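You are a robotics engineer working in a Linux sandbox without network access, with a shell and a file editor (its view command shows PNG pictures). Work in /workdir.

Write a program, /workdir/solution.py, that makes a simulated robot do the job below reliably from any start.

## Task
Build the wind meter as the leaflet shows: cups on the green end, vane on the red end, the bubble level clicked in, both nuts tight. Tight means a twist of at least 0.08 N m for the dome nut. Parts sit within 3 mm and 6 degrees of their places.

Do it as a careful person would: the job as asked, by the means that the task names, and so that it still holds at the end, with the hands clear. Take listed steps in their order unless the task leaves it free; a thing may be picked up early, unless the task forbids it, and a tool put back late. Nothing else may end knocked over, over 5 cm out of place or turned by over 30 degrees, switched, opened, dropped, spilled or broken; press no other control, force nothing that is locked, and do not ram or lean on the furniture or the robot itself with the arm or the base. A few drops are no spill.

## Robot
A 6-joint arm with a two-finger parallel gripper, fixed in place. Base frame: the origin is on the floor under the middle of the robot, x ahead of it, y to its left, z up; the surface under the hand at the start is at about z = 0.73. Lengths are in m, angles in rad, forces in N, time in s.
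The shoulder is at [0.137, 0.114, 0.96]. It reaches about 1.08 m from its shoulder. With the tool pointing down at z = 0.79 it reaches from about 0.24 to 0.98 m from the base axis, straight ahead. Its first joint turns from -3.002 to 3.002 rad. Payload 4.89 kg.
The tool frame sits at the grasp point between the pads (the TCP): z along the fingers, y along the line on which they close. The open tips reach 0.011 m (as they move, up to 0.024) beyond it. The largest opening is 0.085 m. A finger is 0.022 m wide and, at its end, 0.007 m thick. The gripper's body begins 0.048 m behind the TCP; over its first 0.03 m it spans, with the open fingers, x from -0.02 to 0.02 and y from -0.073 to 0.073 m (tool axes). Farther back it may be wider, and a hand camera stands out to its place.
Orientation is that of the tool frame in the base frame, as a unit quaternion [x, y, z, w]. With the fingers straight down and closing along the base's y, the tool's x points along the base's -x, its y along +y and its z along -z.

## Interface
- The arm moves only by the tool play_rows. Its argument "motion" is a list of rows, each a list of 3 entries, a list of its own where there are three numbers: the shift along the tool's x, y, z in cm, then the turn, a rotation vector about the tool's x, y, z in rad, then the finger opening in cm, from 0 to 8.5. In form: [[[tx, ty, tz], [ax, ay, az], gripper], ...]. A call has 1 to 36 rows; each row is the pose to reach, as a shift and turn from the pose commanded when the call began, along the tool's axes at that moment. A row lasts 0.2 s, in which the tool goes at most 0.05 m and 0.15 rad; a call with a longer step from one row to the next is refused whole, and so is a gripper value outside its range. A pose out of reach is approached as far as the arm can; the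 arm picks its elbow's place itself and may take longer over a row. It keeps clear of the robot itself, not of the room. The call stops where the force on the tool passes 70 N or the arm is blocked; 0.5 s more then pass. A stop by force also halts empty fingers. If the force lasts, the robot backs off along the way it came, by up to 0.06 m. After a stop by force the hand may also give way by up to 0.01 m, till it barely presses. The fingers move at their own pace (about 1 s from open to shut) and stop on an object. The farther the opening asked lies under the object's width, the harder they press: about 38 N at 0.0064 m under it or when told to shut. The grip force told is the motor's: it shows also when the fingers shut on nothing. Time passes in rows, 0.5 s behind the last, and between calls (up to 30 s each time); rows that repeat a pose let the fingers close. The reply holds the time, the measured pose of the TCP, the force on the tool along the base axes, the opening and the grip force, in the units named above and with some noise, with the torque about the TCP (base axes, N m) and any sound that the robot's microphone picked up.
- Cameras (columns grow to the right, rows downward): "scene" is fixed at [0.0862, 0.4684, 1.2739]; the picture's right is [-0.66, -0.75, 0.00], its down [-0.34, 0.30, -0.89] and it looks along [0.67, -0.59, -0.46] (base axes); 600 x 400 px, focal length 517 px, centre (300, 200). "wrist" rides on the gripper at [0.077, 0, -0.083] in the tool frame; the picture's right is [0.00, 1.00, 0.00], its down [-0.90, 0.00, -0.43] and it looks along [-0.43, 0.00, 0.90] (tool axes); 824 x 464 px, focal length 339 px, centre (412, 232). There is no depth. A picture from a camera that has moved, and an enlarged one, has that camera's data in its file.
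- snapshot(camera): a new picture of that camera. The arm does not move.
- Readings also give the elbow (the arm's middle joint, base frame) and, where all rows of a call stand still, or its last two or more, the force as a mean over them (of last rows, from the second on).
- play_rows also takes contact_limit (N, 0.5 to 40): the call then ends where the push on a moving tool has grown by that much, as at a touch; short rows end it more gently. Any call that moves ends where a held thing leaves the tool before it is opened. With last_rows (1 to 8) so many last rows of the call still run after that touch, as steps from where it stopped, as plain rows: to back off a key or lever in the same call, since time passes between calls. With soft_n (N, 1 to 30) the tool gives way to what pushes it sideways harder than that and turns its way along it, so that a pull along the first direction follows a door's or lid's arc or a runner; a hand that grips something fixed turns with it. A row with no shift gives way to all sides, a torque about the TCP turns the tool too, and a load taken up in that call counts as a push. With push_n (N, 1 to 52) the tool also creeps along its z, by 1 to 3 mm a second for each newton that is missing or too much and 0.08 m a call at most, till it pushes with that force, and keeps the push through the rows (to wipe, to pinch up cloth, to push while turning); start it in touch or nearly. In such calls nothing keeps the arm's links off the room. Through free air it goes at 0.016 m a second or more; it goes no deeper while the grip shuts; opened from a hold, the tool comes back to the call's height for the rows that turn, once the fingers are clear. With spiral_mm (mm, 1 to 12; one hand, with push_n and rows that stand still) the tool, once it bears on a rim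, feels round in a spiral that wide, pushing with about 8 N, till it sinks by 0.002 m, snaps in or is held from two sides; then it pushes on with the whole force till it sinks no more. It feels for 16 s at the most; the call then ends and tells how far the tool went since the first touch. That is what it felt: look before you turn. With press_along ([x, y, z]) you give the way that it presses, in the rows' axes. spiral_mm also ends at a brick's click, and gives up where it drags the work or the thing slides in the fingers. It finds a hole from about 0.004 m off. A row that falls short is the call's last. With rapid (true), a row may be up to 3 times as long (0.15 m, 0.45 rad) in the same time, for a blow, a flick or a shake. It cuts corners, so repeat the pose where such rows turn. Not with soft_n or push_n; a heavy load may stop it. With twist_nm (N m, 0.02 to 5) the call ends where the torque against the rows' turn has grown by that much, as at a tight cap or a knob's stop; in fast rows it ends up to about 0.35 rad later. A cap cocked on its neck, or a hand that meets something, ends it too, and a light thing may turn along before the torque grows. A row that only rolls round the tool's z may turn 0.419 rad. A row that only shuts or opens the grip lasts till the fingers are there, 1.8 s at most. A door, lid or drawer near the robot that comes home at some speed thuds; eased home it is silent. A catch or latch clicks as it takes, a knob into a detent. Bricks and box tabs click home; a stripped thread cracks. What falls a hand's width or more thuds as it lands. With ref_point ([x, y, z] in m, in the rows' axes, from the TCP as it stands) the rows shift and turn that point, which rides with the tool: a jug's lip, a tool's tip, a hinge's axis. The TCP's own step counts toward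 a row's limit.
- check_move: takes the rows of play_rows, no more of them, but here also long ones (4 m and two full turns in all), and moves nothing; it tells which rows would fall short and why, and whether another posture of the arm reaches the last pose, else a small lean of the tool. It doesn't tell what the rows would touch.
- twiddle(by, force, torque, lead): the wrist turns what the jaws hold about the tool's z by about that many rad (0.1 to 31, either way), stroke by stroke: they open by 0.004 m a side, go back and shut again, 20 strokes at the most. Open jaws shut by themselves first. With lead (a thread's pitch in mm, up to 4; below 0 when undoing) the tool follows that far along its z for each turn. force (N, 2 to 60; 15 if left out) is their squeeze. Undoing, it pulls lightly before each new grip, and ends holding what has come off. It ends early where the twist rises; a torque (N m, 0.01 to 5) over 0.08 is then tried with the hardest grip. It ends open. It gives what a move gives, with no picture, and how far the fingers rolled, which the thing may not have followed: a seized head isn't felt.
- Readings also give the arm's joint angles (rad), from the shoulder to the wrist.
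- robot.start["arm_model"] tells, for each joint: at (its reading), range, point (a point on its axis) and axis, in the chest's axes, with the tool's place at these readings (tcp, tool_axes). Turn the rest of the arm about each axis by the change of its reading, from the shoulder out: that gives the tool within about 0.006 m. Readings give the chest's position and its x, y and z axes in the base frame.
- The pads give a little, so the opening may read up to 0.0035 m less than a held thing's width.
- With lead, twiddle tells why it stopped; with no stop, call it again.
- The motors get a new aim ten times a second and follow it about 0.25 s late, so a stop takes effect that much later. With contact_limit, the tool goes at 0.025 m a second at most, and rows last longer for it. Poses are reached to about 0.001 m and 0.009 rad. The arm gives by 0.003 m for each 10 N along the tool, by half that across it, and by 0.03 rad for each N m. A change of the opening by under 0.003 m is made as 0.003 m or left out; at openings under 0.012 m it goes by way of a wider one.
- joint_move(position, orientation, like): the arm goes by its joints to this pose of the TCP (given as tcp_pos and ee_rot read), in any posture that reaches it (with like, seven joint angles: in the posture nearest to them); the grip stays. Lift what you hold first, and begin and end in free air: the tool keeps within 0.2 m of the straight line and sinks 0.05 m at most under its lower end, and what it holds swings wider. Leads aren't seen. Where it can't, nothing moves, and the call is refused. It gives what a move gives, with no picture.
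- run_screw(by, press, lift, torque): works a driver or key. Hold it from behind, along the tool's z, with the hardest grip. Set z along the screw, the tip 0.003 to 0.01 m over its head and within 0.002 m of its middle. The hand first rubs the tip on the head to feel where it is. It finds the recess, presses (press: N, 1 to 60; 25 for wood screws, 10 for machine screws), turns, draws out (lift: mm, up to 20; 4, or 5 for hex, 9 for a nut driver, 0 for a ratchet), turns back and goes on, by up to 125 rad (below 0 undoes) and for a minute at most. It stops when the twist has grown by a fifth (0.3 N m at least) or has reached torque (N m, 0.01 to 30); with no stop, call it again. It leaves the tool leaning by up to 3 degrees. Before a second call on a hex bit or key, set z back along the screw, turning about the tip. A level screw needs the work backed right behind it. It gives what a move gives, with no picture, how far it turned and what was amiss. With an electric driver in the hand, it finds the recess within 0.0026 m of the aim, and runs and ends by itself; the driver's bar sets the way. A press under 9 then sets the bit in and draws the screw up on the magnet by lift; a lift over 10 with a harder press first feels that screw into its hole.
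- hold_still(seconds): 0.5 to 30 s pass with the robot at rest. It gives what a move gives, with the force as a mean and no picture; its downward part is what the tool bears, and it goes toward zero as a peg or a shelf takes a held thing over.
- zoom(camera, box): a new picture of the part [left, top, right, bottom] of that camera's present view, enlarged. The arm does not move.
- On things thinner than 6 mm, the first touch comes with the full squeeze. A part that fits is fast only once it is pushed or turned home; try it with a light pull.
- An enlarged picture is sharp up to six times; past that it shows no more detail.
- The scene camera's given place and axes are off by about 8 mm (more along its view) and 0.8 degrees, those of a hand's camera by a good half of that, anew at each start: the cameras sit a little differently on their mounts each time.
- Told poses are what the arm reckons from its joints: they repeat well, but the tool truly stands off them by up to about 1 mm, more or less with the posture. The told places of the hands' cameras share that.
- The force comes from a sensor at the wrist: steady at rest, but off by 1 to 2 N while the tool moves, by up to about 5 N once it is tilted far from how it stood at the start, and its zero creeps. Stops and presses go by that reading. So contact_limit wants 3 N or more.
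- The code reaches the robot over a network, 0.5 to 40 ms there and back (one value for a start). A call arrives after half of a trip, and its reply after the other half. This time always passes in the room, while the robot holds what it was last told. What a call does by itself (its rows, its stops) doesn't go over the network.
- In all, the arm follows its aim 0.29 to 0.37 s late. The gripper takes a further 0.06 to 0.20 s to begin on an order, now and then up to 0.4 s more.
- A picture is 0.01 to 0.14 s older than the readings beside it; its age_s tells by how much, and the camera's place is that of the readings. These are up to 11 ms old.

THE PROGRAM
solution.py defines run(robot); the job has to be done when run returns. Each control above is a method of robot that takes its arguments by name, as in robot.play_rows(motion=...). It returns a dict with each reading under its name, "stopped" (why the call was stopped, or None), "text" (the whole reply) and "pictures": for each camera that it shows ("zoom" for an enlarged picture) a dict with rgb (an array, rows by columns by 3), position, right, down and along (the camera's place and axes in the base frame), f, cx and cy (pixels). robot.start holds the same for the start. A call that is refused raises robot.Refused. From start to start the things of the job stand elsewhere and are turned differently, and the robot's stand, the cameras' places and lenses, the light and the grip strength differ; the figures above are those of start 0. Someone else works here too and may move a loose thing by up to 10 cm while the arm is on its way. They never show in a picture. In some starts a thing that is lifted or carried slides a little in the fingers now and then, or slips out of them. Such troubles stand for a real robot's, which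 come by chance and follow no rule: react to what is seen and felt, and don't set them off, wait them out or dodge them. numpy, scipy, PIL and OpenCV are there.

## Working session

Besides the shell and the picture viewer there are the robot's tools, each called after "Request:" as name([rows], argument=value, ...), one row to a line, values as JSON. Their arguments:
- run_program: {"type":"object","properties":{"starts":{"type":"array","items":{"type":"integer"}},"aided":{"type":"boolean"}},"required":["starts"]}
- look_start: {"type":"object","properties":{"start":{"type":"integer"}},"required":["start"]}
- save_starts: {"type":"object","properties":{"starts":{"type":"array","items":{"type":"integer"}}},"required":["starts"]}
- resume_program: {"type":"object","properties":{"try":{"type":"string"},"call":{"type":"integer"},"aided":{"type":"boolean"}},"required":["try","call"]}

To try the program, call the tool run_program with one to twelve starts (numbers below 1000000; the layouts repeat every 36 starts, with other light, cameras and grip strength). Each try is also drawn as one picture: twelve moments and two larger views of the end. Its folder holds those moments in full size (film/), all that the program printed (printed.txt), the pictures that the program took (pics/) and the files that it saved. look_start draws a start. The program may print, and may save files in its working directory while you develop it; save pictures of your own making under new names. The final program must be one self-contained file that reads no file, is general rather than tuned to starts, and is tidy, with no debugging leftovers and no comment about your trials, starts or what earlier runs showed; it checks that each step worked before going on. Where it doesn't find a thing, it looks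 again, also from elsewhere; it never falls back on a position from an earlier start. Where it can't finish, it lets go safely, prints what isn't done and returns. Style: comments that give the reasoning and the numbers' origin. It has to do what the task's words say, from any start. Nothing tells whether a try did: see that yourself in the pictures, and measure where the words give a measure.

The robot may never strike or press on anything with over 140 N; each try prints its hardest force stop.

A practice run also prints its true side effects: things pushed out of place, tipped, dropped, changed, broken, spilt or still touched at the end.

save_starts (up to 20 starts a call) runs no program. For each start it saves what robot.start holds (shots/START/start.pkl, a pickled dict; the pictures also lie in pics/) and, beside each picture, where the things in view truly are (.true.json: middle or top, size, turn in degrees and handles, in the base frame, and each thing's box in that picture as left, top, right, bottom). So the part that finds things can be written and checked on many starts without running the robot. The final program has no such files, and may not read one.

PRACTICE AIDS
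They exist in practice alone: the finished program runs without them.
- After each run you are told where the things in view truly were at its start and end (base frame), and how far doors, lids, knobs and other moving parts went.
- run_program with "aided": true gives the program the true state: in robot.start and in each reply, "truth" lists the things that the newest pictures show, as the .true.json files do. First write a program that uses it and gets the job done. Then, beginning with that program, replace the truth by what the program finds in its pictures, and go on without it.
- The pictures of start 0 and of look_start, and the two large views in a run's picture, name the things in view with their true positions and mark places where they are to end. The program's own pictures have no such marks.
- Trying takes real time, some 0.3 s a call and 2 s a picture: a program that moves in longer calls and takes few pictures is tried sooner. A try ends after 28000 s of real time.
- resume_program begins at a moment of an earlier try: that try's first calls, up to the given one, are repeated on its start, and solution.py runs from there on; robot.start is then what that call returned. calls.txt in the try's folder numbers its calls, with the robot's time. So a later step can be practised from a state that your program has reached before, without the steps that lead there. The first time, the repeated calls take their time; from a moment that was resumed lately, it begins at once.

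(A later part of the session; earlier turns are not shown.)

```bash
cd /workdir/dev; cat p3_see.py p5_find.py
```

```text
# ----------------------------------------------------------------------------------------
# Pictures, and fitting shapes to their edges
# ----------------------------------------------------------------------------------------

FAINT = 5.0     # a step in shade of this size counts as half an edge; the grain stays under it


def told_camera(picture):
    axes = np.array([picture["right"], picture["down"], picture["along"]]).T
    return pose(Rotation.from_matrix(axes).as_matrix(), picture["position"])


class View:
    """A picture with the camera's pose and, for the hand camera, the hand's."""

    def __init__(self, picture, correction=SAME, hand=None, opening=0.0):
        self.rgb = np.asarray(picture["rgb"])
        self.told = told_camera(picture)
        self.camera = self.told @ correction
        self.hand, self.opening = hand, opening
        self.covers = []    # things that may hide a piece of what is looked at
        self.focal = picture["f"]
        self.centre = np.array([picture["cx"], picture["cy"]]) - 0.5
        self.size = np.array(self.rgb.shape[1::-1])
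        # The square root spreads the dark shades, where the black parts have their edges.
        self.shades = cv2.GaussianBlur(16 * np.sqrt(self.rgb.astype(np.float32) + 6), (0, 0), 0.8)

    @property
    def eye(self):
        return self.camera[:3, 3]

    def project(self, points):
        local = apply(inverse(self.camera), points)
        return self.centre + self.focal * local[..., :2] / np.maximum(local[..., 2:], 1e-3)

    def on_plane(self, pixels, height):
        slopes = (np.asarray(pixels, float) - self.centre) / self.focal
        rays = np.concatenate([slopes, np.ones_like(slopes[..., :1])], -1) @ self.camera[:3, :3].T
        return self.eye + rays * (height - self.eye[2]) / np.minimum(rays[..., 2:], -1e-6)

    def pixel_size(self, point):
        return length(point - self.eye) / self.focal

    def shows(self, points):
        """Which points lie in the frame and not behind the hand or a cover."""
        pixels = self.project(points)
        shown = ((pixels > 4) & (pixels < self.size - 5)).all(-1)
        if self.hand is not None:
            low, high = hand_boxes(self.opening)[:, :9]
            eye, ends = apply(inverse(self.hand), self.eye), apply(inverse(self.hand), points)
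            ray = (ends - eye)[..., None, :] + 1e-9
            first, second = (low - 0.5 * MM - eye) / ray, (high + 0.5 * MM - eye) / ray
            enters, leaves = np.minimum(first, second).max(-1), np.maximum(first, second).min(-1)
            shown &= ~((enters < leaves) & (enters < 1) & (leaves > 0)).any(-1)
        for thing in self.covers:
            line = points[..., None, :] + np.arange(4)[:, None] * 5 * MM * unit(self.eye - points)[..., None, :]
            shown &= ~thing.shape.holds(apply(inverse(thing.place), line)).any(-1)
        return shown

    def outline(self, shape, place, most=500):
        """The edges of a shape that this view shows, in the shape's frame."""
        spacing = max(5 * self.pixel_size(place[:3, 3]), shape.size / 120)
        points, ways = shape.edges(apply(inverse(place), self.eye), spacing)
        keep = np.flatnonzero(self.shows(apply(place, points)))
        # Lines that run toward the camera crowd together; one point for each spot is enough.
        spots = np.round(self.project(apply(place, points[keep])) * self.pixel_size(place[:3, 3]) / (0.6 * spacing))
        keep = keep[np.sort(np.unique(spots, axis=0, return_index=True)[1])]
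        keep = keep[np.linspace(0, len(keep) - 1, min(most, len(keep))).astype(int)]
        return points[keep], ways[keep]

    def steps_across(self, points, ways, reach):
        """Look reach pixels to both sides of each point; gives where the shade steps, and how much."""
        pixels = self.project(points)
        along = unit(self.project(points + 0.1 * MM * ways) - pixels)
        normal = np.c_[along[:, 1], -along[:, 0]]
        offsets = np.arange(-reach - 2, reach + 3.0)
        grid = (pixels[:, None, None] + offsets[:, None, None] * normal[:, None, None]
                + np.linspace(-3, 3, 5)[:, None] * along[:, None, None])
        shades = cv2.remap(self.shades, grid.reshape(len(points), -1, 2).astype(np.float32), None,
                           cv2.INTER_LINEAR, borderMode=cv2.BORDER_REPLICATE)
        shades = shades.reshape(len(points), len(offsets), 5, 3).mean(2)
        step = length(shades[:, 2:] - shades[:, :-2]) / np.sqrt(3)
        before, here, after = step[:, :-2], step[:, 1:-1], step[:, 2:]
        peak = (here >= before) & (here > after)
        vertex = 0.5 * (before - after) / np.minimum(before - 2 * here + after, -1e-6)
        return pixels, normal, offsets[2:-2] + peak * vertex, peak * here

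    def edge_maps(self, shrink):
        """For eight directions, how much each spot of the shrunk picture looks like such an edge."""
        small = cv2.resize(self.shades, None, fx=1 / shrink, fy=1 / shrink, interpolation=cv2.INTER_AREA)
        right, down = (cv2.Sobel(small, cv2.CV_32F, *d) / 4 for d in ((1, 0), (0, 1)))
        steps = np.array([length(down * np.cos(a) - right * np.sin(a)) / np.sqrt(3)
                          for a in np.arange(8) * np.pi / 8], np.float32)
        steps = np.maximum(steps - np.roll(steps, 4, 0), 0)
        return np.pad(steps / (steps + 3 * FAINT), ((0, 0), (1, 1), (1, 1)))


def rate_places(views, shape, places, grain, like=None):
    """How well the shape's edges lie on edges at each of many places, which are grain apart."""
    like = places[len(places) // 2] if like is None else like
    places = np.asarray(places)
    total = np.zeros(len(places))
    for view in views:
        points, ways = view.outline(shape, like, most=160)
        if len(points) < 8:
            continue
        shrink = max(1.0, grain / view.pixel_size(like[:3, 3]))
        maps = view.edge_maps(shrink)
        for first in range(0, len(places), 2000):
            some = places[first:first + 2000]
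            pixels, ahead = (view.project(p @ some[:, :3, :3].transpose(0, 2, 1) + some[:, None, :3, 3])
                             for p in (points, points + 0.1 * MM * ways))
            way = np.arctan2(*np.moveaxis(ahead - pixels, -1, 0)[::-1])
            cell = np.clip((pixels + 0.5) / shrink + 1, 0, np.array(maps.shape[:0:-1]) - 1).astype(int)
            found = maps[np.round(way * 8 / np.pi).astype(int) % 8, cell[..., 1], cell[..., 0]]
            total[first:first + 2000] += found.mean(1) / len(views)
    return total


def spread(place, *ranges):
    """All places made by moving along (or, with an angle, about) the given axes of a place.

    Each range is (move, axis, reach, step), move being shift or turn.
    """
    places = place[None]
    for move, axis, reach, step in ranges:
        count = round(reach / step)
        moves = np.array([move(axis * step * k) for k in range(-count, count + 1)])
        places = (places[:, None] @ moves[None]).reshape(-1, 4, 4)
    return places


def fit(views, shape, place, slack, reach=1.2 * MM, expected=None):
    """Pull a shape's edges onto the edges in the views; gives its place and the share that met one.

    slack is the spread of the place about the expected one: three shifts and three turns in
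    the shape's frame. Each edge point is drawn to all steps of shade near it, the nearer and
    stronger the more, and "near" narrows from round to round.
    """
    expected = place if expected is None else expected
    stiffness = np.diag(1 / np.square(slack))
    met = 0.0
    for near in (reach, reach / 2.5, reach / 5):
        seen = []
        for view in views:
            points, ways = view.outline(shape, place)
            if len(points) >= 8:
                pixel = view.pixel_size(place[:3, 3])
                pixels = int(np.clip(near / pixel, 3, 30))
                seen.append((view, points, pixel, pixels)
                            + view.steps_across(apply(place, points), ways @ place[:3, :3].T, pixels))
        if not seen:
            return place, 0.0
        for narrowing in np.geomspace(2, 5, 5):
            away = inverse(expected) @ place
            matrix, pull, shares = stiffness.copy(), -stiffness @ np.r_[away[:3, 3], turn_vector(away)], []
            for view, points, pixel, pixels, start, normal, offset, step in seen:
                world = apply(place, points)
                now = view.project(world)
                miss = offset - ((now - start) * normal).sum(1)[:, None]
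                strength = step ** 2 / (step ** 2 + FAINT ** 2)
                draw = strength * np.sqrt(step / FAINT) * np.exp(-0.5 * (miss / max(0.7, pixels / narrowing)) ** 2)
                drawn = draw.sum(1)
                slope = np.stack([((view.project(world + 0.01 * MM * axis) - now) * normal).sum(1)
                                  for axis in place[:3, :3].T], 1) / (0.01 * MM)
                slope = np.c_[slope, np.cross(points, slope)]
                # Errors of neighbouring points are alike, so a view counts as 30 readings,
                # each good to half a pixel or, where that is finer, to the model's 0.1 mm.
                weight = drawn / (drawn + 0.2) * 30 / len(points) / max(0.5, 0.1 * MM / pixel) ** 2
                matrix += (slope.T * weight) @ slope
                pull += (slope.T * weight) @ ((draw * miss).sum(1) / (drawn + 1e-9))
                shares.append((strength * (np.abs(miss) < max(1.0, 0.25 * MM / pixel))).max(1))
            change = np.linalg.solve(matrix, pull)
            place = place @ shift(change[:3]) @ turn(change[3:])
            met = np.concatenate(shares).mean()
    return place, met


def search(views, shape, place, slack):
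    """Like fit, from farther off: scatter places, keep the best and scatter anew round them."""
    dice, pivot = np.random.default_rng(0), shift(shape.middle)
    mean, scatter, best = np.zeros(6), np.diag(np.square(slack)), place
    for grain in np.geomspace(max(slack[:3].max() / 2, 0.5 * MM), 0.5 * MM, 7):
        steps = dice.multivariate_normal(mean, scatter, 2000)
        moves = np.tile(SAME, (len(steps), 1, 1))
        moves[:, :3, :3], moves[:, :3, 3] = Rotation.from_rotvec(steps[:, 3:]).as_matrix(), steps[:, :3]
        places = place @ pivot @ moves @ inverse(pivot)
        # Where the views leave a choice, the place nearest to the expected one wins.
        rates = rate_places(views, shape, places, grain, best) - 0.002 * np.square(steps / slack).sum(1)
        order = np.argsort(-rates)[:100]
        mean, scatter, best = steps[order].mean(0), 1.3 * np.cov(steps[order].T), places[order[0]]
    return fit(views, shape, best, slack, expected=place)


def slack(shifts, turns):
    """A spread for fit, from mm and degrees."""
    return np.r_[np.broadcast_to(shifts, 3) * MM, np.broadcast_to(turns, 3) * DEG]


# ----------------------------------------------------------------------------------------
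# Finding things: colours propose places, edges confirm them
# ----------------------------------------------------------------------------------------

# Pictures are scaled until the mat reads MAT_COLOUR, which takes out light and colour cast.
# A colour is then the logarithm of red/green, blue/green and green, each with its spread.
MAT_COLOUR = np.array([100, 145, 115])
COLOURS = {
    "white": ((-0.07, -0.11, 5.35), (0.12, 0.12, 0.28)),
    "cream": ((-0.05, -0.17, 5.3), (0.12, 0.09, 0.35)),
    "pale": ((-0.06, -0.13, 5.0), (0.14, 0.14, 0.7)),
    "neutral": ((-0.06, -0.1, 4.8), (0.16, 0.16, 2.0)),
    "grey": ((-0.10, -0.05, 5.03), (0.1, 0.1, 0.22)),
    "slate": ((-0.09, -0.04, 4.4), (0.12, 0.12, 0.4)),
    "black": ((-0.07, -0.05, 3.9), (0.25, 0.25, 0.55)),
    "green": ((-0.62, -0.47, 4.97), (0.45, 0.19, 0.5)),
    "red": ((0.65, -0.12, 4.5), (0.45, 0.2, 0.6)),
    "gold": ((0.12, -1.0, 4.6), (0.22, 0.4, 0.6)),
    "lime": ((-0.14, -0.75, 5.38), (0.15, 0.4, 0.3)),
}


def patch(x_from, x_to, y_half, y_middle=0):
    x, y = np.meshgrid(np.arange(x_from, x_to + 0.1), np.arange(-y_half, y_half + 0.1) + y_middle)
    return np.c_[x.ravel(), y.ravel()]


def ring(inner, outer, x=0, y=0):
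    points = patch(-outer, outer, outer)
    return points[(length(points) >= inner) & (length(points) <= outer)] + (x, y)


def border(x_from, x_to, y_half):
    """A band 3 to 9 mm outside a rectangle."""
    points = patch(x_from - 9, x_to + 9, y_half + 9)
    return points[(points[:, 0] < x_from - 3) | (points[:, 0] > x_to + 3) | (np.abs(points[:, 1]) > y_half + 3)]


def disc_marks(colour, height, radius, inner=4):
    return [(1, colour, height, ring(inner, radius - 1)), (-0.6, colour, height, ring(radius + 3, radius + 8))]


def rack_marks(depth, half):
    return [(0.5, "cream", 23, patch(-11, 11, half - 2)), (0.5, "cream", 5, patch(20, depth - 2, half - 2)),
            (-1, "cream", 5, border(-21, depth, half))]


def cup_marks(bowl, height):
    """A cup from above, with its bowl covering the given spots."""
    inside = np.r_[bowl, patch(-59, -18, 2)]
    around = patch(-70, 30, 32)
    gap = cKDTree(inside).query(around)[0]
    return [(0.5, "black", height, bowl), (0.5, "black", height, patch(-59, -22, 2)),
            (-0.8, "black", height, around[(gap > 5) & (gap < 10)])]


# How each thing looks from above: (weight, colour, height over the mat, spots), in mm.
MARKS = {
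    CROSS_ARM: [(0.5, "white", 50, patch(-92, 92, 11)), (-0.4, "white", 50, np.r_[patch(-92, 92, 3, 22), patch(-92, 92, 3, -22)]),
                (0.3, "slate", 13, ring(30, 47)), (0.1, "green", 50, ring(5, 17, -115)),
                (0.1, "red", 50, ring(5, 17, 115)), (0.1, "red", 50, patch(48, 75, 1))],
    CUP_RACK: rack_marks(70, 78),
    VANE_RACK: rack_marks(78, 55),
    LEAFLET: [(1, "white", -5, patch(1, 9, 205)), (-1, "white", -5, patch(-12, -4, 205)),
              (-0.3, "white", -5, np.r_[patch(0, 8, 8, 226), patch(0, 8, 8, -226)])],
    LEVEL: disc_marks("lime", 12, 10),
    SPEED_SENSOR: disc_marks("green", 8, 13),
    DIRECTION_SENSOR: disc_marks("red", 8, 13),
    TALL_HOUSING: [(1, "white", 50, ring(5, 13)), (-0.4, "white", 50, ring(22, 26)), (-0.3, "white", 47, ring(0, 2))],
    SHORT_HOUSING: [(1, "white", 28, ring(5, 13)), (-0.4, "white", 28, ring(22, 26)), (-0.3, "white", 25, ring(0, 2))],
    BEARING: [(0.5, "neutral", 17, ring(0, 9)), (0.5, "pale", 4, ring(8, 13)), (-0.8, "neutral", 4, ring(19, 24))],
    CUP_HUB: disc_marks("black", 16, 21),
    VANE_HUB: disc_marks("grey", 16, 21),
    NUT: disc_marks("gold", 9, 12, inner=0),
    POINTER: [(0.5, "red", 28, patch(-3, 24, 2)), (0.5, "gold", 28, patch(28, 50, 4))],
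    TAIL: [(0.5, "red", 28, patch(-3, 36, 2)), (0.5, "red", 34, patch(40, 96, 1)),
           (-0.5, "red", 28, np.r_[patch(-3, 30, 2, 11), patch(-3, 30, 2, -11), patch(-16, -10, 6)])],
}
DISC = ring(0, 18)
CUP_MARKS = [cup_marks(DISC, 13), cup_marks(DISC[DISC[:, 1] < 2], 22), cup_marks(DISC[DISC[:, 1] > -2], 16)]


def greenish(rgb):
    red, green, blue = np.moveaxis(cv2.GaussianBlur(rgb, (0, 0), 1) + 4.0, -1, 0)
    return (green > 1.08 * red) & (green > 1.04 * blue) & (green > 45)


def find_mat(views):
    """The mat's place, with x pointing away from the robot, or None."""
    points = []
    for view in views:
        mask = cv2.morphologyEx(greenish(view.rgb).astype(np.uint8), cv2.MORPH_OPEN, np.ones((5, 5)))
        _, labels, sizes, _ = cv2.connectedComponentsWithStats(mask)
        if len(sizes) > 1 and sizes[1:, 4].max() > 3000:
            largest = labels == 1 + sizes[1:, 4].argmax()
            points.append(view.on_plane(np.argwhere(largest)[::7, ::-1], MAT_TOP)[:, :2])
    if not points:
        return None
    middle, sides, angle = cv2.minAreaRect(np.concatenate(points).astype(np.float32))
    forward = level_way(angle * DEG + (np.pi / 2 if sides[0] > sides[1] else 0))
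    return shift([*middle, MAT_TOP]) @ turn(heading(forward * np.sign(forward[:2] @ middle)) * Z)


class Plan:
    """Views laid onto level planes round a place, as maps of where each colour lies."""

    CELL = 2 * MM

    def __init__(self, views, place, half, mat_colour, covering=()):
        self.views, self.place, self.maps = views, place, {}
        x, y = np.meshgrid(*(np.arange(-h, h, self.CELL) for h in half))
        self.cells = np.stack([x, y, 0 * x], -1)
        self.features, self.free = [], []
        for view in views:
            logs = np.log(view.rgb * (MAT_COLOUR / mat_colour) + 10).astype(np.float32)
            self.features.append(np.stack([logs[..., 0] - logs[..., 1], logs[..., 2] - logs[..., 1],
                                           np.maximum(logs[..., 1], COLOURS["black"][0][2])], -1))
            pixels = np.stack(np.meshgrid(*(np.linspace(5, n - 6, n // 8) for n in view.size)), -1)
            free = cv2.erode(view.shows(view.on_plane(pixels, MAT_TOP)).astype(np.float32), np.ones((3, 3)))
            covered = np.zeros(view.size[::-1], np.uint8)
            for thing in covering:
                for pixel in np.clip(view.project(thing.points), -99, 9999).astype(int):
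                    cv2.circle(covered, pixel, 3, 1, -1)
            self.free.append(cv2.resize(free, view.size) * (1 - covered))

    def map(self, colour, height):
        if (colour, height) not in self.maps:
            points = apply(self.place, self.cells + height * MM * Z)
            middle, width = np.array(COLOURS[colour], np.float32)
            total, weights = 0.0, 1e-3
            for view, features, free in zip(self.views, self.features, self.free):
                pixels = view.project(points).astype(np.float32)
                likeness = 1 / (1 + length((features - middle) / width) ** 4)
                # Views from straight above count most: they hide least and smear least.
                weight = cv2.remap(free, pixels, None, cv2.INTER_LINEAR) * unit(view.eye - points)[..., 2] ** 6
                total += weight * cv2.remap(cv2.blur(likeness, (3, 3)), pixels, None, cv2.INTER_LINEAR)
                weights += weight
            self.maps[colour, height] = (total / weights).astype(np.float32)
        return self.maps[colour, height]

    def search(self, marks, count, yaws=(0.0,), apart=20 * MM):
        """The places where the marks fit best, each with a score of up to about 1."""
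        heat = np.zeros((len(yaws),) + self.cells.shape[:2], np.float32)
        for layer, yaw in zip(heat, yaws):
            for weight, colour, height, spots in marks:
                cells = np.round(spots @ turn(yaw * Z)[:2, :2].T * MM / self.CELL).astype(int)
                half = np.abs(cells).max(0)
                kernel = np.zeros(2 * half[::-1] + 1, np.float32)
                np.add.at(kernel, tuple((cells + half).T[::-1]), weight / len(cells))
                layer += cv2.filter2D(self.map(colour, height), -1, kernel, borderType=cv2.BORDER_CONSTANT)
        best, found = heat.max(0), []
        for _ in range(count):
            cell = np.unravel_index(best.argmax(), best.shape)
            yaw = yaws[heat[:, cell[0], cell[1]].argmax()]
            found.append((best[cell], self.place @ shift(self.cells[cell]) @ turn(yaw * Z)))
            best[length(self.cells - self.cells[cell]) < apart] = -1
        return found


def locate(views, shape, place, reach, turns=0.0, rise=0.1):
    """Find an upright thing within reach and turns of a place, and within rise mm of its height."""
    grain = max(min(reach / 5, (shape.high - shape.low)[:2].max() / 16), 0.5 * MM)
    places = spread(place, (shift, X, reach, grain), (shift, Y, reach, grain),
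                    (turn, Z, turns, min(2 * grain / shape.size, 6 * DEG)))
    place = places[rate_places(views, shape, places, grain).argmax()]
    return fit(views, shape, place, slack([3, 3, rise], [0.01, 0.01, 3 if turns else 0.01]), max(1.2 * MM, grain))


class Thing:
    def __init__(self, shape, place):
        self.shape, self.place = shape, place

    @property
    def points(self):
        return apply(self.place, self.shape.skin)

    @property
    def middle(self):
        return apply(self.place, self.shape.middle)

    def overlaps(self, other):
        """Whether a good part of it lies over or under another thing that is not its rack."""
        if self.shape in (CUP, TAIL, POINTER) and other.shape in (CUP_RACK, VANE_RACK):
            return False
        points = other.points
        gaps = cKDTree(points[points[:, 2] < MAT_TOP + 0.1, :2]).query(self.points[:, :2])[0]
        return np.mean(gaps < 3 * MM) > 0.6


def lying(shape, roll):
    """A part with a peg as it lies on both its ends, with the middle of its bulk over the origin."""
    place, bulk = turn(roll * X), BOWL if shape is CUP else shape.middle[0] * X
    for _ in range(3):
        heights = apply(place, shape.skin)[:, 2]
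        peg_end, far_end = heights[shape.skin[:, 0] < 5 * MM].min(), heights[shape.skin[:, 0] > 30 * MM].min()
        place = turn((far_end - peg_end) / BOWL[0] * Y) @ place
    return shift([*-apply(place, bulk)[:2], -apply(place, shape.skin)[:, 2].min()]) @ place


ALL_ROUND = np.arange(0, 360, 5) * DEG
STEM_HEIGHT = 26.5 * MM     # of a part that stands in its rack
ORIGIN_HEIGHT = {BEARING: 11 * MM, TAIL: STEM_HEIGHT, POINTER: STEM_HEIGHT, LEAFLET: TABLE_TOP - MAT_TOP}
CUP_ATTITUDES = [lying(CUP, roll * DEG) for roll in range(0, 360, 20)] + [shift(STEM_HEIGHT * Z - BOWL)]


def locate_cup(views, spot, reach, turns, rise=0.0):
    """Find a cup whose bowl is near a level spot and whose stem runs along the spot's x."""
    grain = reach / 4
    spots = spread(spot, (shift, X, reach, grain), (shift, Y, reach, grain), (shift, Z, rise, grain),
                   (turn, Z, turns, grain / BOWL[0]))
    best = []
    for attitude in CUP_ATTITUDES:
        rates = rate_places(views, CUP, spots @ attitude, grain)
        best.append((rates.max(), spots[rates.argmax()] @ attitude))
    best.sort(key=lambda entry: -entry[0])
    return max((fit(views, CUP, place, slack(3, [12, 6, 6]), 2 * grain) for _, place in best[:3]), key=lambda f: f[1])


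def proposals(plan, shape, count, known):
    """Things of one shape that the plan may show where nothing known stands, each with a score."""
    is_round = shape.size < 0.08 and shape is not POINTER
    if shape is CUP:
        found = sorted((f for marks in CUP_MARKS for f in plan.search(marks, count + 3, ALL_ROUND)), key=lambda f: -f[0])
        found = [f for k, f in enumerate(found) if all(length(f[1][:3, 3] - g[1][:3, 3]) > 15 * MM for g in found[:k])]
    elif shape is LEAFLET:
        found = plan.search(MARKS[shape], 1, np.arange(-8, 8.1) * DEG)
    else:
        found = plan.search(MARKS[shape], count + (10 if is_round else 2), (0.0,) if is_round else ALL_ROUND)
    turns = {CUP_HUB: 60 * DEG, VANE_HUB: np.pi}.get(shape, 0.0 if is_round else 4 * DEG)
    result = []
    for score, place in found:
        thing = Thing(shape, place @ (CUP_ATTITUDES[4] if shape is CUP else shift(ORIGIN_HEIGHT.get(shape, 0) * Z)))
        if score < max(0.15, 0.4 * found[0][0]) or any(thing.overlaps(other) for other in known):
            continue
        # The two views that look most nearly down on it each have their own say.
        views = sorted((v for v in plan.views if v.shows(thing.middle)), key=lambda v: unit(thing.middle - v.eye)[2])[:2]
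        if shape is LEAFLET:
            fits = [(thing.place, 1.0)]
        elif shape is CUP:
            fits = [locate_cup([view], place, 6 * MM, 8 * DEG) for view in views[:1]]
        else:
            fits = [locate([view], shape, thing.place, 6 * MM, turns) for view in views]
        if fits:
            result.append((min(1, score + 0.2) * np.mean([met for _, met in fits]), Thing(shape, fits[0][0])))
    return result


def take_stock(plan, shapes, known):
    """Find the listed things, as far as the plan shows them. The surest claims to a place win."""
    claims = [claim for shape in dict.fromkeys(shapes) for claim in proposals(plan, shape, shapes.count(shape), known)]
    wanted, found = list(shapes), []
    for score, thing in sorted(claims, key=lambda claim: -claim[0]):
        thing.score = score
        if score > 0.28 and thing.shape in wanted and not any(thing.overlaps(o) or o.overlaps(thing) for o in found):
            wanted.remove(thing.shape)
            found.append(thing)
    take_stock.claims = claims
    return found


def calibrate(sightings, noise):
    """The camera's correction that makes the lines of sight to fixed points meet.

    sightings holds, for each point, pairs of a view and where that view alone sees the point.
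    """
    def misses(values):
        correction = shift(values[:3]) @ turn(values[3:6])
        result = [values[:3] / (5 * MM, 5 * MM, 12 * MM), values[3:6] / 0.01]     # as far as a mount may be off
        for point, seen in zip(values[6:].reshape(-1, 3), sightings):
            result.append([(point[2] - seen[0][1][2]) / MM])
            result += [np.cross(unit(apply(inverse(view.camera), found)),
                                apply(inverse(view.told @ correction), point)) / noise for view, found in seen]
        return np.concatenate(result)

    guess = np.concatenate([np.zeros(6)] + [seen[0][1] for seen in sightings])
    values = least_squares(misses, guess, x_scale=MM).x
    values = least_squares(misses, values, x_scale=MM, loss="soft_l1", f_scale=2).x
    return shift(values[:3]) @ turn(values[3:6]), noise * np.sqrt(np.mean(misses(values)[6:] ** 2))
```

```bash
cd /workdir/dev; cat d_dev.py e7.py mont.py; ls ../runs; ls ../runs/022*; ls ../pics ../start0/pics
```

```text
# ---- development harness ----
import pickle, time, os, re, traceback
np.set_printoptions(precision=2, suppress=True, linewidth=200)
def show(T): return np.r_[T[:3,3]*1e3,Rotation.from_matrix(T[:3,:3]).as_euler('ZYX',degrees=True)].round(1)
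class Cap(BaseException): pass
MAXCALLS=1500; MAXWALL=4500; T0=time.monotonic()
class Spy:
    def __init__(s,r): s._r=r; s.start=r.start; s.Refused=r.Refused; s.n=0; s.clock=0
    def __getattr__(s,k):
        f=getattr(s._r,k)
        def g(**kw):
            if s.n>MAXCALLS or time.monotonic()-T0>MAXWALL: print('CAP REACHED'); raise Cap()
            s.n+=1; r=f(**kw); s.clock=r.get('clock',s.clock)
            extra=[l for l in r['text'].split('\n') if l.strip() and not re.match(r'\s*(clock|tcp_pos|ee_rot|ft_|grip_w|grasp_f|joint angles|elbow|chest|mean force|zoom|picture|joints allow)',l)]
            extra=[l for l in extra if not l.startswith('stops so far')]
            if extra and k!='zoom' and VERBOSE: print('      [%d %s]'%(s.n,k),re.sub('the force on the tool changed.*?tool got','CONTACT',' | '.join(extra))[:300])
            return r
        return g
VERBOSE=True
_print=print; LOG=[]
def print(*a,**k):
    if not LOG: LOG.append(open('log.txt','w'))
    _print(*a,file=LOG[0],flush=True)
TILES=[0]
def tile(label,views,shape,place,size=330):
    TILES[0]+=1; print('      tile',TILES[0],label)
    for i,v in enumerate(views):
        im=(255*(v.rgb/255.)**.65).astype(np.uint8); uv=v.project(apply(place,v.outline(shape,place,400)[0]))
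        a=v.project(apply(place,shape.skin)); lo,hi=np.maximum(a.min(0),0),np.minimum(a.max(0),v.size); c=(lo+hi)/2; k=size/((hi-lo).max()*1.25+10)
        M=np.array([[-k,0,size/2+k*c[0]],[0,-k,size/2+k*c[1]]]); im=cv2.warpAffine(im,M,(size,size),flags=cv2.INTER_CUBIC)
        for x,y in np.round(uv@M[:,:2].T+M[:,2]).astype(int):
            if 0<=x<size and 0<=y<size: im[y,x]=(255,0,255)
        cv2.putText(im,'%d %s'%(TILES[0],label),(2,12),0,.42,(255,255,0)); cv2.imwrite('t%03d_%d.jpg'%(TILES[0],i),im[...,::-1],[1,93])

def dump_held(job,v,kind):
    pickle.dump(dict(png=cv2.imencode('.png',v.rgb)[1],told=v.told,camera=v.camera,hand=v.hand,opening=v.opening,focal=v.focal,centre=v.centre,
        name=job.held.shape.name,place=job.held.place,down=job.down,kind=kind),open('held_%04d.pkl'%job.arm.robot.n,'wb'))
def save_state(job):
    """pickles the job without reference to its classes"""
    seen={}
    def enc(o):
        if isinstance(o,Shape): return ('#shape',o.name)
        if isinstance(o,Spy): return ('#robot',)
        if type(o).__name__ in globals() and type(o) is globals()[type(o).__name__] and hasattr(o,'__dict__'):
            if id(o) in seen: return ('#ref',id(o))
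            seen[id(o)]=1; return ('#obj',id(o),type(o).__name__,{k:enc(v) for k,v in o.__dict__.items() if not callable(v) or isinstance(v,Spy)})
        if isinstance(o,list): return [enc(v) for v in o]
        if isinstance(o,tuple): return ('#tuple',[enc(v) for v in o])
        if isinstance(o,dict): return ('#dict',[(enc(k),enc(v)) for k,v in o.items()])
        return o
    pickle.dump(enc(job),open('state_%d.pkl'%job.arm.robot.n,'wb'))
def load_state(f,spy):
    seen={}; shapes={v.name:v for v in list(globals().values()) if isinstance(v,Shape)}
    def dec(o):
        if isinstance(o,list): return [dec(v) for v in o]
        if isinstance(o,tuple):
            if o[0]=='#shape': return shapes[o[1]]
            if o[0]=='#robot': return spy
            if o[0]=='#ref': return seen[o[1]]
            if o[0]=='#tuple': return tuple(dec(v) for v in o[1])
            if o[0]=='#dict': return {dec(k):dec(v) for k,v in o[1]}
            x=seen[o[1]]=object.__new__(globals()[o[2]])
            for k,v in o[3].items(): setattr(x,k,dec(v))
            return x
        return o
    spy.n=int(re.findall(r'state_(\d+)',f)[0]); return dec(pickle.load(open(f,'rb')))
def resume_state(spy,pattern):
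    import glob
    best=None
    for f in glob.glob('/workdir/runs/'+pattern):
        job=load_state(f,spy); d=length(job.arm.place[:3,3]-spy.start['tcp_pos'])
        if best is None or d<best[0]: best=(d,f)
    print('resumed',best); return load_state(best[1],spy)

def run(robot):
    spy=Spy(robot)
    if RESUME: job=resume_state(spy,RESUME)
    else: job=Job(spy); job.k=0
    steps=job.steps()
    try:
        while job.k<len(steps):
            print('##',job.k,steps[job.k][0],'call',spy.n,'t',spy.clock,'wall',round(time.monotonic()-T0)); job.arm.told=''; save_state(job)
            job.attempt(*steps[job.k][1:]); job.k+=1
        print('## done call',spy.n,'t',spy.clock); job.arm.told=''; save_state(job)
        job.look_at([job.cross_arm]+job.fitted,job.cross_arm.points,job.over(job.green),50*DEG,distance=.3)
    except Trouble as e: print('GAVE UP',e); _print('GAVE UP',job.k,e)
    except Cap: _print('CAP'); return
    except Exception: print(traceback.format_exc()); _print('CRASH'); return
    try: job.withdraw()
    except Exception: print(traceback.format_exc())
RESUME=None
import sys,glob
from PIL import Image
# usage: mont.py out cols scale crop files...
out,cols,sc,crop=sys.argv[1],int(sys.argv[2]),float(sys.argv[3]),int(sys.argv[4]); fs=sys.argv[5:]
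ims=[]
from PIL import ImageDraw
for f in fs:
    im=Image.open(f).convert('RGB')
    if 'film' not in f and 'scene' not in f and im.size==(824,464): im=im.rotate(180)
    if crop: w,h=im.size; im=im.crop(((w-crop)//2,0,(w+crop)//2,h))
    im=im.resize((int(im.size[0]*sc),int(im.size[1]*sc)),Image.LANCZOS)
    ImageDraw.Draw(im).text((2,2),f.split('/')[-1][:-4],fill=(255,0,255))
    ims.append(im)
w=max(i.size[0] for i in ims);h=max(i.size[1] for i in ims)
W=Image.new('RGB',(w*cols,h*((len(ims)+cols-1)//cols)))
for i,im in enumerate(ims): W.paste(im,((i%cols)*w,(i//cols)*h))
W.save(out)
002_start0
003_start0
004_start0
005_start0
006_start0
007_start1
007_start12
007_start16
007_start3
007_start4
007_start5
007_start6
007_start7
007_start8
007_start9
008_start0
009_start0
010_start0
010_start16
011_start0
011_start16
012_start0
012_start8
013_start0
013_start8
014_start0
015_start0
016_start0
016_start17
017_start0
017_start17
017_start8
018_start0
019_start0
020_start8
021_start8
022_start0
022_start3
022_start6
022_start8
../runs/022_start0:
calls.txt
film
film.png
held_0038.pkl
held_0049.pkl
held_0071.pkl
held_0076.pkl
held_0091.pkl
held_0096.pkl
held_0112.pkl
held_0117.pkl
held_0133.pkl
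held_0138.pkl
held_0154.pkl
held_0181.pkl
held_0194.pkl
held_0199.pkl
held_0248.pkl
held_0253.pkl
held_0303.pkl
held_0308.pkl
held_0351.pkl
held_0369.pkl
held_0374.pkl
held_0427.pkl
held_0432.pkl
held_0475.pkl
held_0516.pkl
held_0529.pkl
held_0534.pkl
held_0549.pkl
held_0556.pkl
held_0573.pkl
held_0600.pkl
held_0610.pkl
held_0631.pkl
held_0635.pkl
held_0659.pkl
held_0669.pkl
held_0691.pkl
held_0699.pkl
held_0717.pkl
held_0724.pkl
held_0772.pkl
held_0777.pkl
held_0799.pkl
held_0804.pkl
log.txt
pics
printed.txt
solution.py
state_0.pkl
state_103.pkl
state_124.pkl
state_145.pkl
state_239.pkl
state_29.pkl
state_294.pkl
state_360.pkl
state_540.pkl
state_564.pkl
state_62.pkl
state_622.pkl
state_681.pkl
state_708.pkl
state_733.pkl
state_748.pkl
state_763.pkl
state_790.pkl
state_818.pkl
state_82.pkl
t001_0.jpg
t001_1.jpg
t002_0.jpg
t003_0.jpg
t003_1.jpg
t004_0.jpg
t004_1.jpg
t005_0.jpg
t006_0.jpg
t006_1.jpg
t007_0.jpg
t008_0.jpg
t009_0.jpg
t010_0.jpg
t010_1.jpg
t011_0.jpg
t012_0.jpg
t013_0.jpg
t014_0.jpg
t014_1.jpg
t015_0.jpg
t016_0.jpg
t017_0.jpg
t018_0.jpg
t018_1.jpg
t019_0.jpg
t020_0.jpg
t021_0.jpg
t022_0.jpg
t022_1.jpg
t023_0.jpg
t024_0.jpg
t025_0.jpg
t025_1.jpg
t026_0.jpg
t027_0.jpg
t028_0.jpg
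t029_0.jpg
t030_0.jpg
t031_0.jpg
t031_1.jpg
t032_0.jpg
t033_0.jpg
t034_0.jpg
t035_0.jpg
t036_0.jpg
t037_0.jpg
t037_1.jpg
t038_0.jpg
t039_0.jpg
t040_0.jpg
t041_0.jpg
t042_0.jpg
t043_0.jpg
t043_1.jpg
t044_0.jpg
t045_0.jpg
t046_0.jpg
t047_0.jpg
t047_1.jpg
t048_0.jpg
t049_0.jpg
t050_0.jpg
t051_0.jpg
t052_0.jpg
t053_0.jpg
t054_0.jpg
t054_1.jpg
t055_0.jpg
t056_0.jpg
t057_0.jpg
t058_0.jpg
t058_1.jpg
t059_0.jpg
t059_1.jpg
t060_0.jpg
t061_0.jpg
t061_1.jpg
t062_0.jpg
t062_1.jpg
t063_0.jpg
t063_1.jpg
t064_0.jpg
t064_1.jpg
t065_0.jpg
t065_1.jpg
t066_0.jpg
t067_0.jpg
t067_1.jpg
t068_0.jpg
t068_1.jpg
t069_0.jpg
t070_0.jpg
t070_1.jpg
t071_0.jpg
t071_1.jpg
t072_0.jpg
t072_1.jpg
t073_0.jpg
t074_0.jpg
t074_1.jpg
t075_0.jpg
t075_1.jpg
t076_0.jpg
t076_1.jpg
t077_0.jpg
t078_0.jpg
t078_1.jpg
t079_0.jpg
t079_1.jpg
t080_0.jpg
t080_1.jpg
t081_0.jpg
t082_0.jpg
t082_1.jpg
t083_0.jpg
t083_1.jpg
t084_0.jpg
t084_1.jpg
t085_0.jpg
t085_1.jpg
t086_0.jpg
t086_1.jpg
t087_0.jpg
t087_1.jpg
t088_0.jpg
t089_0.jpg
t090_0.jpg
t091_0.jpg
t091_1.jpg
t092_0.jpg
t092_1.jpg
t093_0.jpg
t093_1.jpg
t094_0.jpg
t095_0.jpg
t096_0.jpg
t097_0.jpg
t097_1.jpg
t098_0.jpg
t098_1.jpg

../runs/022_start3:
calls.txt
film
film.png
held_0057.pkl
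held_0068.pkl
held_0097.pkl
held_0104.pkl
held_0127.pkl
held_0132.pkl
held_0175.pkl
held_0193.pkl
held_0198.pkl
held_0214.pkl
held_0219.pkl
held_0239.pkl
held_0244.pkl
held_0261.pkl
held_0266.pkl
held_0318.pkl
held_0323.pkl
held_0402.pkl
held_0407.pkl
held_0426.pkl
held_0431.pkl
held_0450.pkl
held_0457.pkl
held_0474.pkl
held_0481.pkl
held_0498.pkl
held_0501.pkl
held_0525.pkl
held_0535.pkl
held_0568.pkl
held_0576.pkl
held_0604.pkl
held_0611.pkl
held_0658.pkl
held_0663.pkl
held_0685.pkl
held_0690.pkl
log.txt
pics
printed.txt
solution.py
state_0.pkl
state_118.pkl
state_183.pkl
state_205.pkl
state_230.pkl
state_252.pkl
state_29.pkl
state_309.pkl
state_393.pkl
state_417.pkl
state_441.pkl
state_465.pkl
state_48.pkl
state_489.pkl
state_558.pkl
state_584.pkl
state_619.pkl
state_634.pkl
state_649.pkl
state_676.pkl
state_704.pkl
t001_0.jpg
t001_1.jpg
t002_0.jpg
t003_0.jpg
t003_1.jpg
t004_0.jpg
t004_1.jpg
t005_0.jpg
t006_0.jpg
t006_1.jpg
t007_0.jpg
t007_1.jpg
t008_0.jpg
t009_0.jpg
t010_0.jpg
t011_0.jpg
t012_0.jpg
t012_1.jpg
t013_0.jpg
t014_0.jpg
t015_0.jpg
t016_0.jpg
t017_0.jpg
t018_0.jpg
t018_1.jpg
t019_0.jpg
t020_0.jpg
t021_0.jpg
t022_0.jpg
t022_1.jpg
t023_0.jpg
t024_0.jpg
t025_0.jpg
t026_0.jpg
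t026_1.jpg
t027_0.jpg
t028_0.jpg
t029_0.jpg
t030_0.jpg
t030_1.jpg
t031_0.jpg
t032_0.jpg
t033_0.jpg
t034_0.jpg
t035_0.jpg
t036_0.jpg
t036_1.jpg
t037_0.jpg
t038_0.jpg
t039_0.jpg
t040_0.jpg
t041_0.jpg
t042_0.jpg
t043_0.jpg
t044_0.jpg
t044_1.jpg
t045_0.jpg
t046_0.jpg
t047_0.jpg
t048_0.jpg
t048_1.jpg
t049_0.jpg
t050_0.jpg
t051_0.jpg
t052_0.jpg
t052_1.jpg
t053_0.jpg
t053_1.jpg
t054_0.jpg
t055_0.jpg
t055_1.jpg
t056_0.jpg
t056_1.jpg
t057_0.jpg
t057_1.jpg
t058_0.jpg
t059_0.jpg
t059_1.jpg
t060_0.jpg
t060_1.jpg
t061_0.jpg
t062_0.jpg
t063_0.jpg
t063_1.jpg
t064_0.jpg
t064_1.jpg
t065_0.jpg
t065_1.jpg
t066_0.jpg
t067_0.jpg
t067_1.jpg
t068_0.jpg
t068_1.jpg
t069_0.jpg
t069_1.jpg
t070_0.jpg
t071_0.jpg
t071_1.jpg
t072_0.jpg
t072_1.jpg
t073_0.jpg
t073_1.jpg
t074_0.jpg
t074_1.jpg
t075_0.jpg
t076_0.jpg
t076_1.jpg
t077_0.jpg
t077_1.jpg
t078_0.jpg
t078_1.jpg
t079_0.jpg
t079_1.jpg
t080_0.jpg
t080_1.jpg
t081_0.jpg
t081_1.jpg
t082_0.jpg
t083_0.jpg
t084_0.jpg
t085_0.jpg
t085_1.jpg
t086_0.jpg
t086_1.jpg
t087_0.jpg
t087_1.jpg
t088_0.jpg
t089_0.jpg
t090_0.jpg
t091_0.jpg
t091_1.jpg
t092_0.jpg
t092_1.jpg

../runs/022_start6:
calls.txt
film
film.png
held_0072.pkl
held_0083.pkl
held_0103.pkl
held_0108.pkl
held_0125.pkl
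held_0130.pkl
held_0145.pkl
held_0150.pkl
held_0166.pkl
held_0171.pkl
held_0187.pkl
held_0192.pkl
held_0241.pkl
held_0246.pkl
log.txt
pics
printed.txt
solution.py
state_0.pkl
state_116.pkl
state_136.pkl
state_157.pkl
state_178.pkl
state_232.pkl
state_41.pkl
state_94.pkl
t001_0.jpg
t001_1.jpg
t002_0.jpg
t002_1.jpg
t003_0.jpg
t004_0.jpg
t004_1.jpg
t005_0.jpg
t005_1.jpg
t006_0.jpg
t007_0.jpg
t007_1.jpg
t008_0.jpg
t009_0.jpg
t010_0.jpg
t011_0.jpg
t011_1.jpg
t012_0.jpg
t013_0.jpg
t014_0.jpg
t015_0.jpg
t015_1.jpg
t016_0.jpg
t017_0.jpg
t018_0.jpg
t019_0.jpg
t019_1.jpg
t020_0.jpg
t021_0.jpg
t022_0.jpg
t023_0.jpg
t023_1.jpg
t024_0.jpg
t025_0.jpg
t026_0.jpg
t027_0.jpg
t028_0.jpg
t029_0.jpg
t029_1.jpg
t030_0.jpg
t031_0.jpg
t032_0.jpg
t033_0.jpg
t034_0.jpg
t035_0.jpg
t036_0.jpg
t037_0.jpg
t038_0.jpg
t039_0.jpg
t040_0.jpg
t041_0.jpg
t042_0.jpg

../runs/022_start8:
calls.txt
film
film.png
held_0038.pkl
held_0049.pkl
held_0070.pkl
held_0075.pkl
held_0092.pkl
held_0097.pkl
held_0112.pkl
held_0117.pkl
held_0133.pkl
held_0138.pkl
held_0159.pkl
held_0164.pkl
held_0292.pkl
held_0297.pkl
held_0348.pkl
held_0353.pkl
held_0375.pkl
held_0380.pkl
held_0398.pkl
held_0405.pkl
held_0426.pkl
held_0435.pkl
log.txt
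pics
printed.txt
solution.py
state_0.pkl
state_103.pkl
state_124.pkl
state_150.pkl
state_283.pkl
state_29.pkl
state_339.pkl
state_366.pkl
state_389.pkl
state_413.pkl
state_61.pkl
state_83.pkl
t001_0.jpg
t001_1.jpg
t002_0.jpg
t003_0.jpg
t003_1.jpg
t004_0.jpg
t004_1.jpg
t005_0.jpg
t006_0.jpg
t006_1.jpg
t007_0.jpg
t008_0.jpg
t009_0.jpg
t010_0.jpg
t010_1.jpg
t011_0.jpg
t012_0.jpg
t013_0.jpg
t014_0.jpg
t014_1.jpg
t015_0.jpg
t016_0.jpg
t017_0.jpg
t018_0.jpg
t018_1.jpg
t019_0.jpg
t020_0.jpg
t021_0.jpg
t022_0.jpg
t022_1.jpg
t023_0.jpg
t024_0.jpg
t025_0.jpg
t026_0.jpg
t027_0.jpg
t028_0.jpg
t029_0.jpg
t030_0.jpg
t031_0.jpg
t032_0.jpg
t032_1.jpg
t033_0.jpg
t034_0.jpg
t035_0.jpg
t036_0.jpg
t037_0.jpg
t038_0.jpg
t038_1.jpg
t039_0.jpg
t040_0.jpg
t041_0.jpg
t042_0.jpg
t042_1.jpg
t043_0.jpg
t044_0.jpg
t045_0.jpg
t046_0.jpg
t046_1.jpg
t047_0.jpg
t047_1.jpg
t048_0.jpg
t049_0.jpg
t049_1.jpg
t050_0.jpg
t050_1.jpg
t051_0.jpg
t051_1.jpg
t052_0.jpg
t052_1.jpg
t053_0.jpg
t054_0.jpg
t054_1.jpg
t055_0.jpg
t055_1.jpg
t056_0.jpg
t056_1.jpg
t057_0.jpg
t057_1.jpg
t058_0.jpg
t058_1.jpg
t059_0.jpg
t059_1.jpg
t060_0.jpg
t060_1.jpg
t061_0.jpg
t061_1.jpg
t062_0.jpg
t062_1.jpg
t063_0.jpg
t063_1.jpg
t064_0.jpg
t064_1.jpg
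t065_0.jpg
t065_1.jpg
t066_0.jpg
t066_1.jpg
t067_0.jpg
t067_1.jpg
t068_0.jpg
t068_1.jpg
../pics:
leaf.png
m.png
m2.png

../start0/pics:
000_scene.json
000_scene.png
000_wrist.json
000_wrist.png
```

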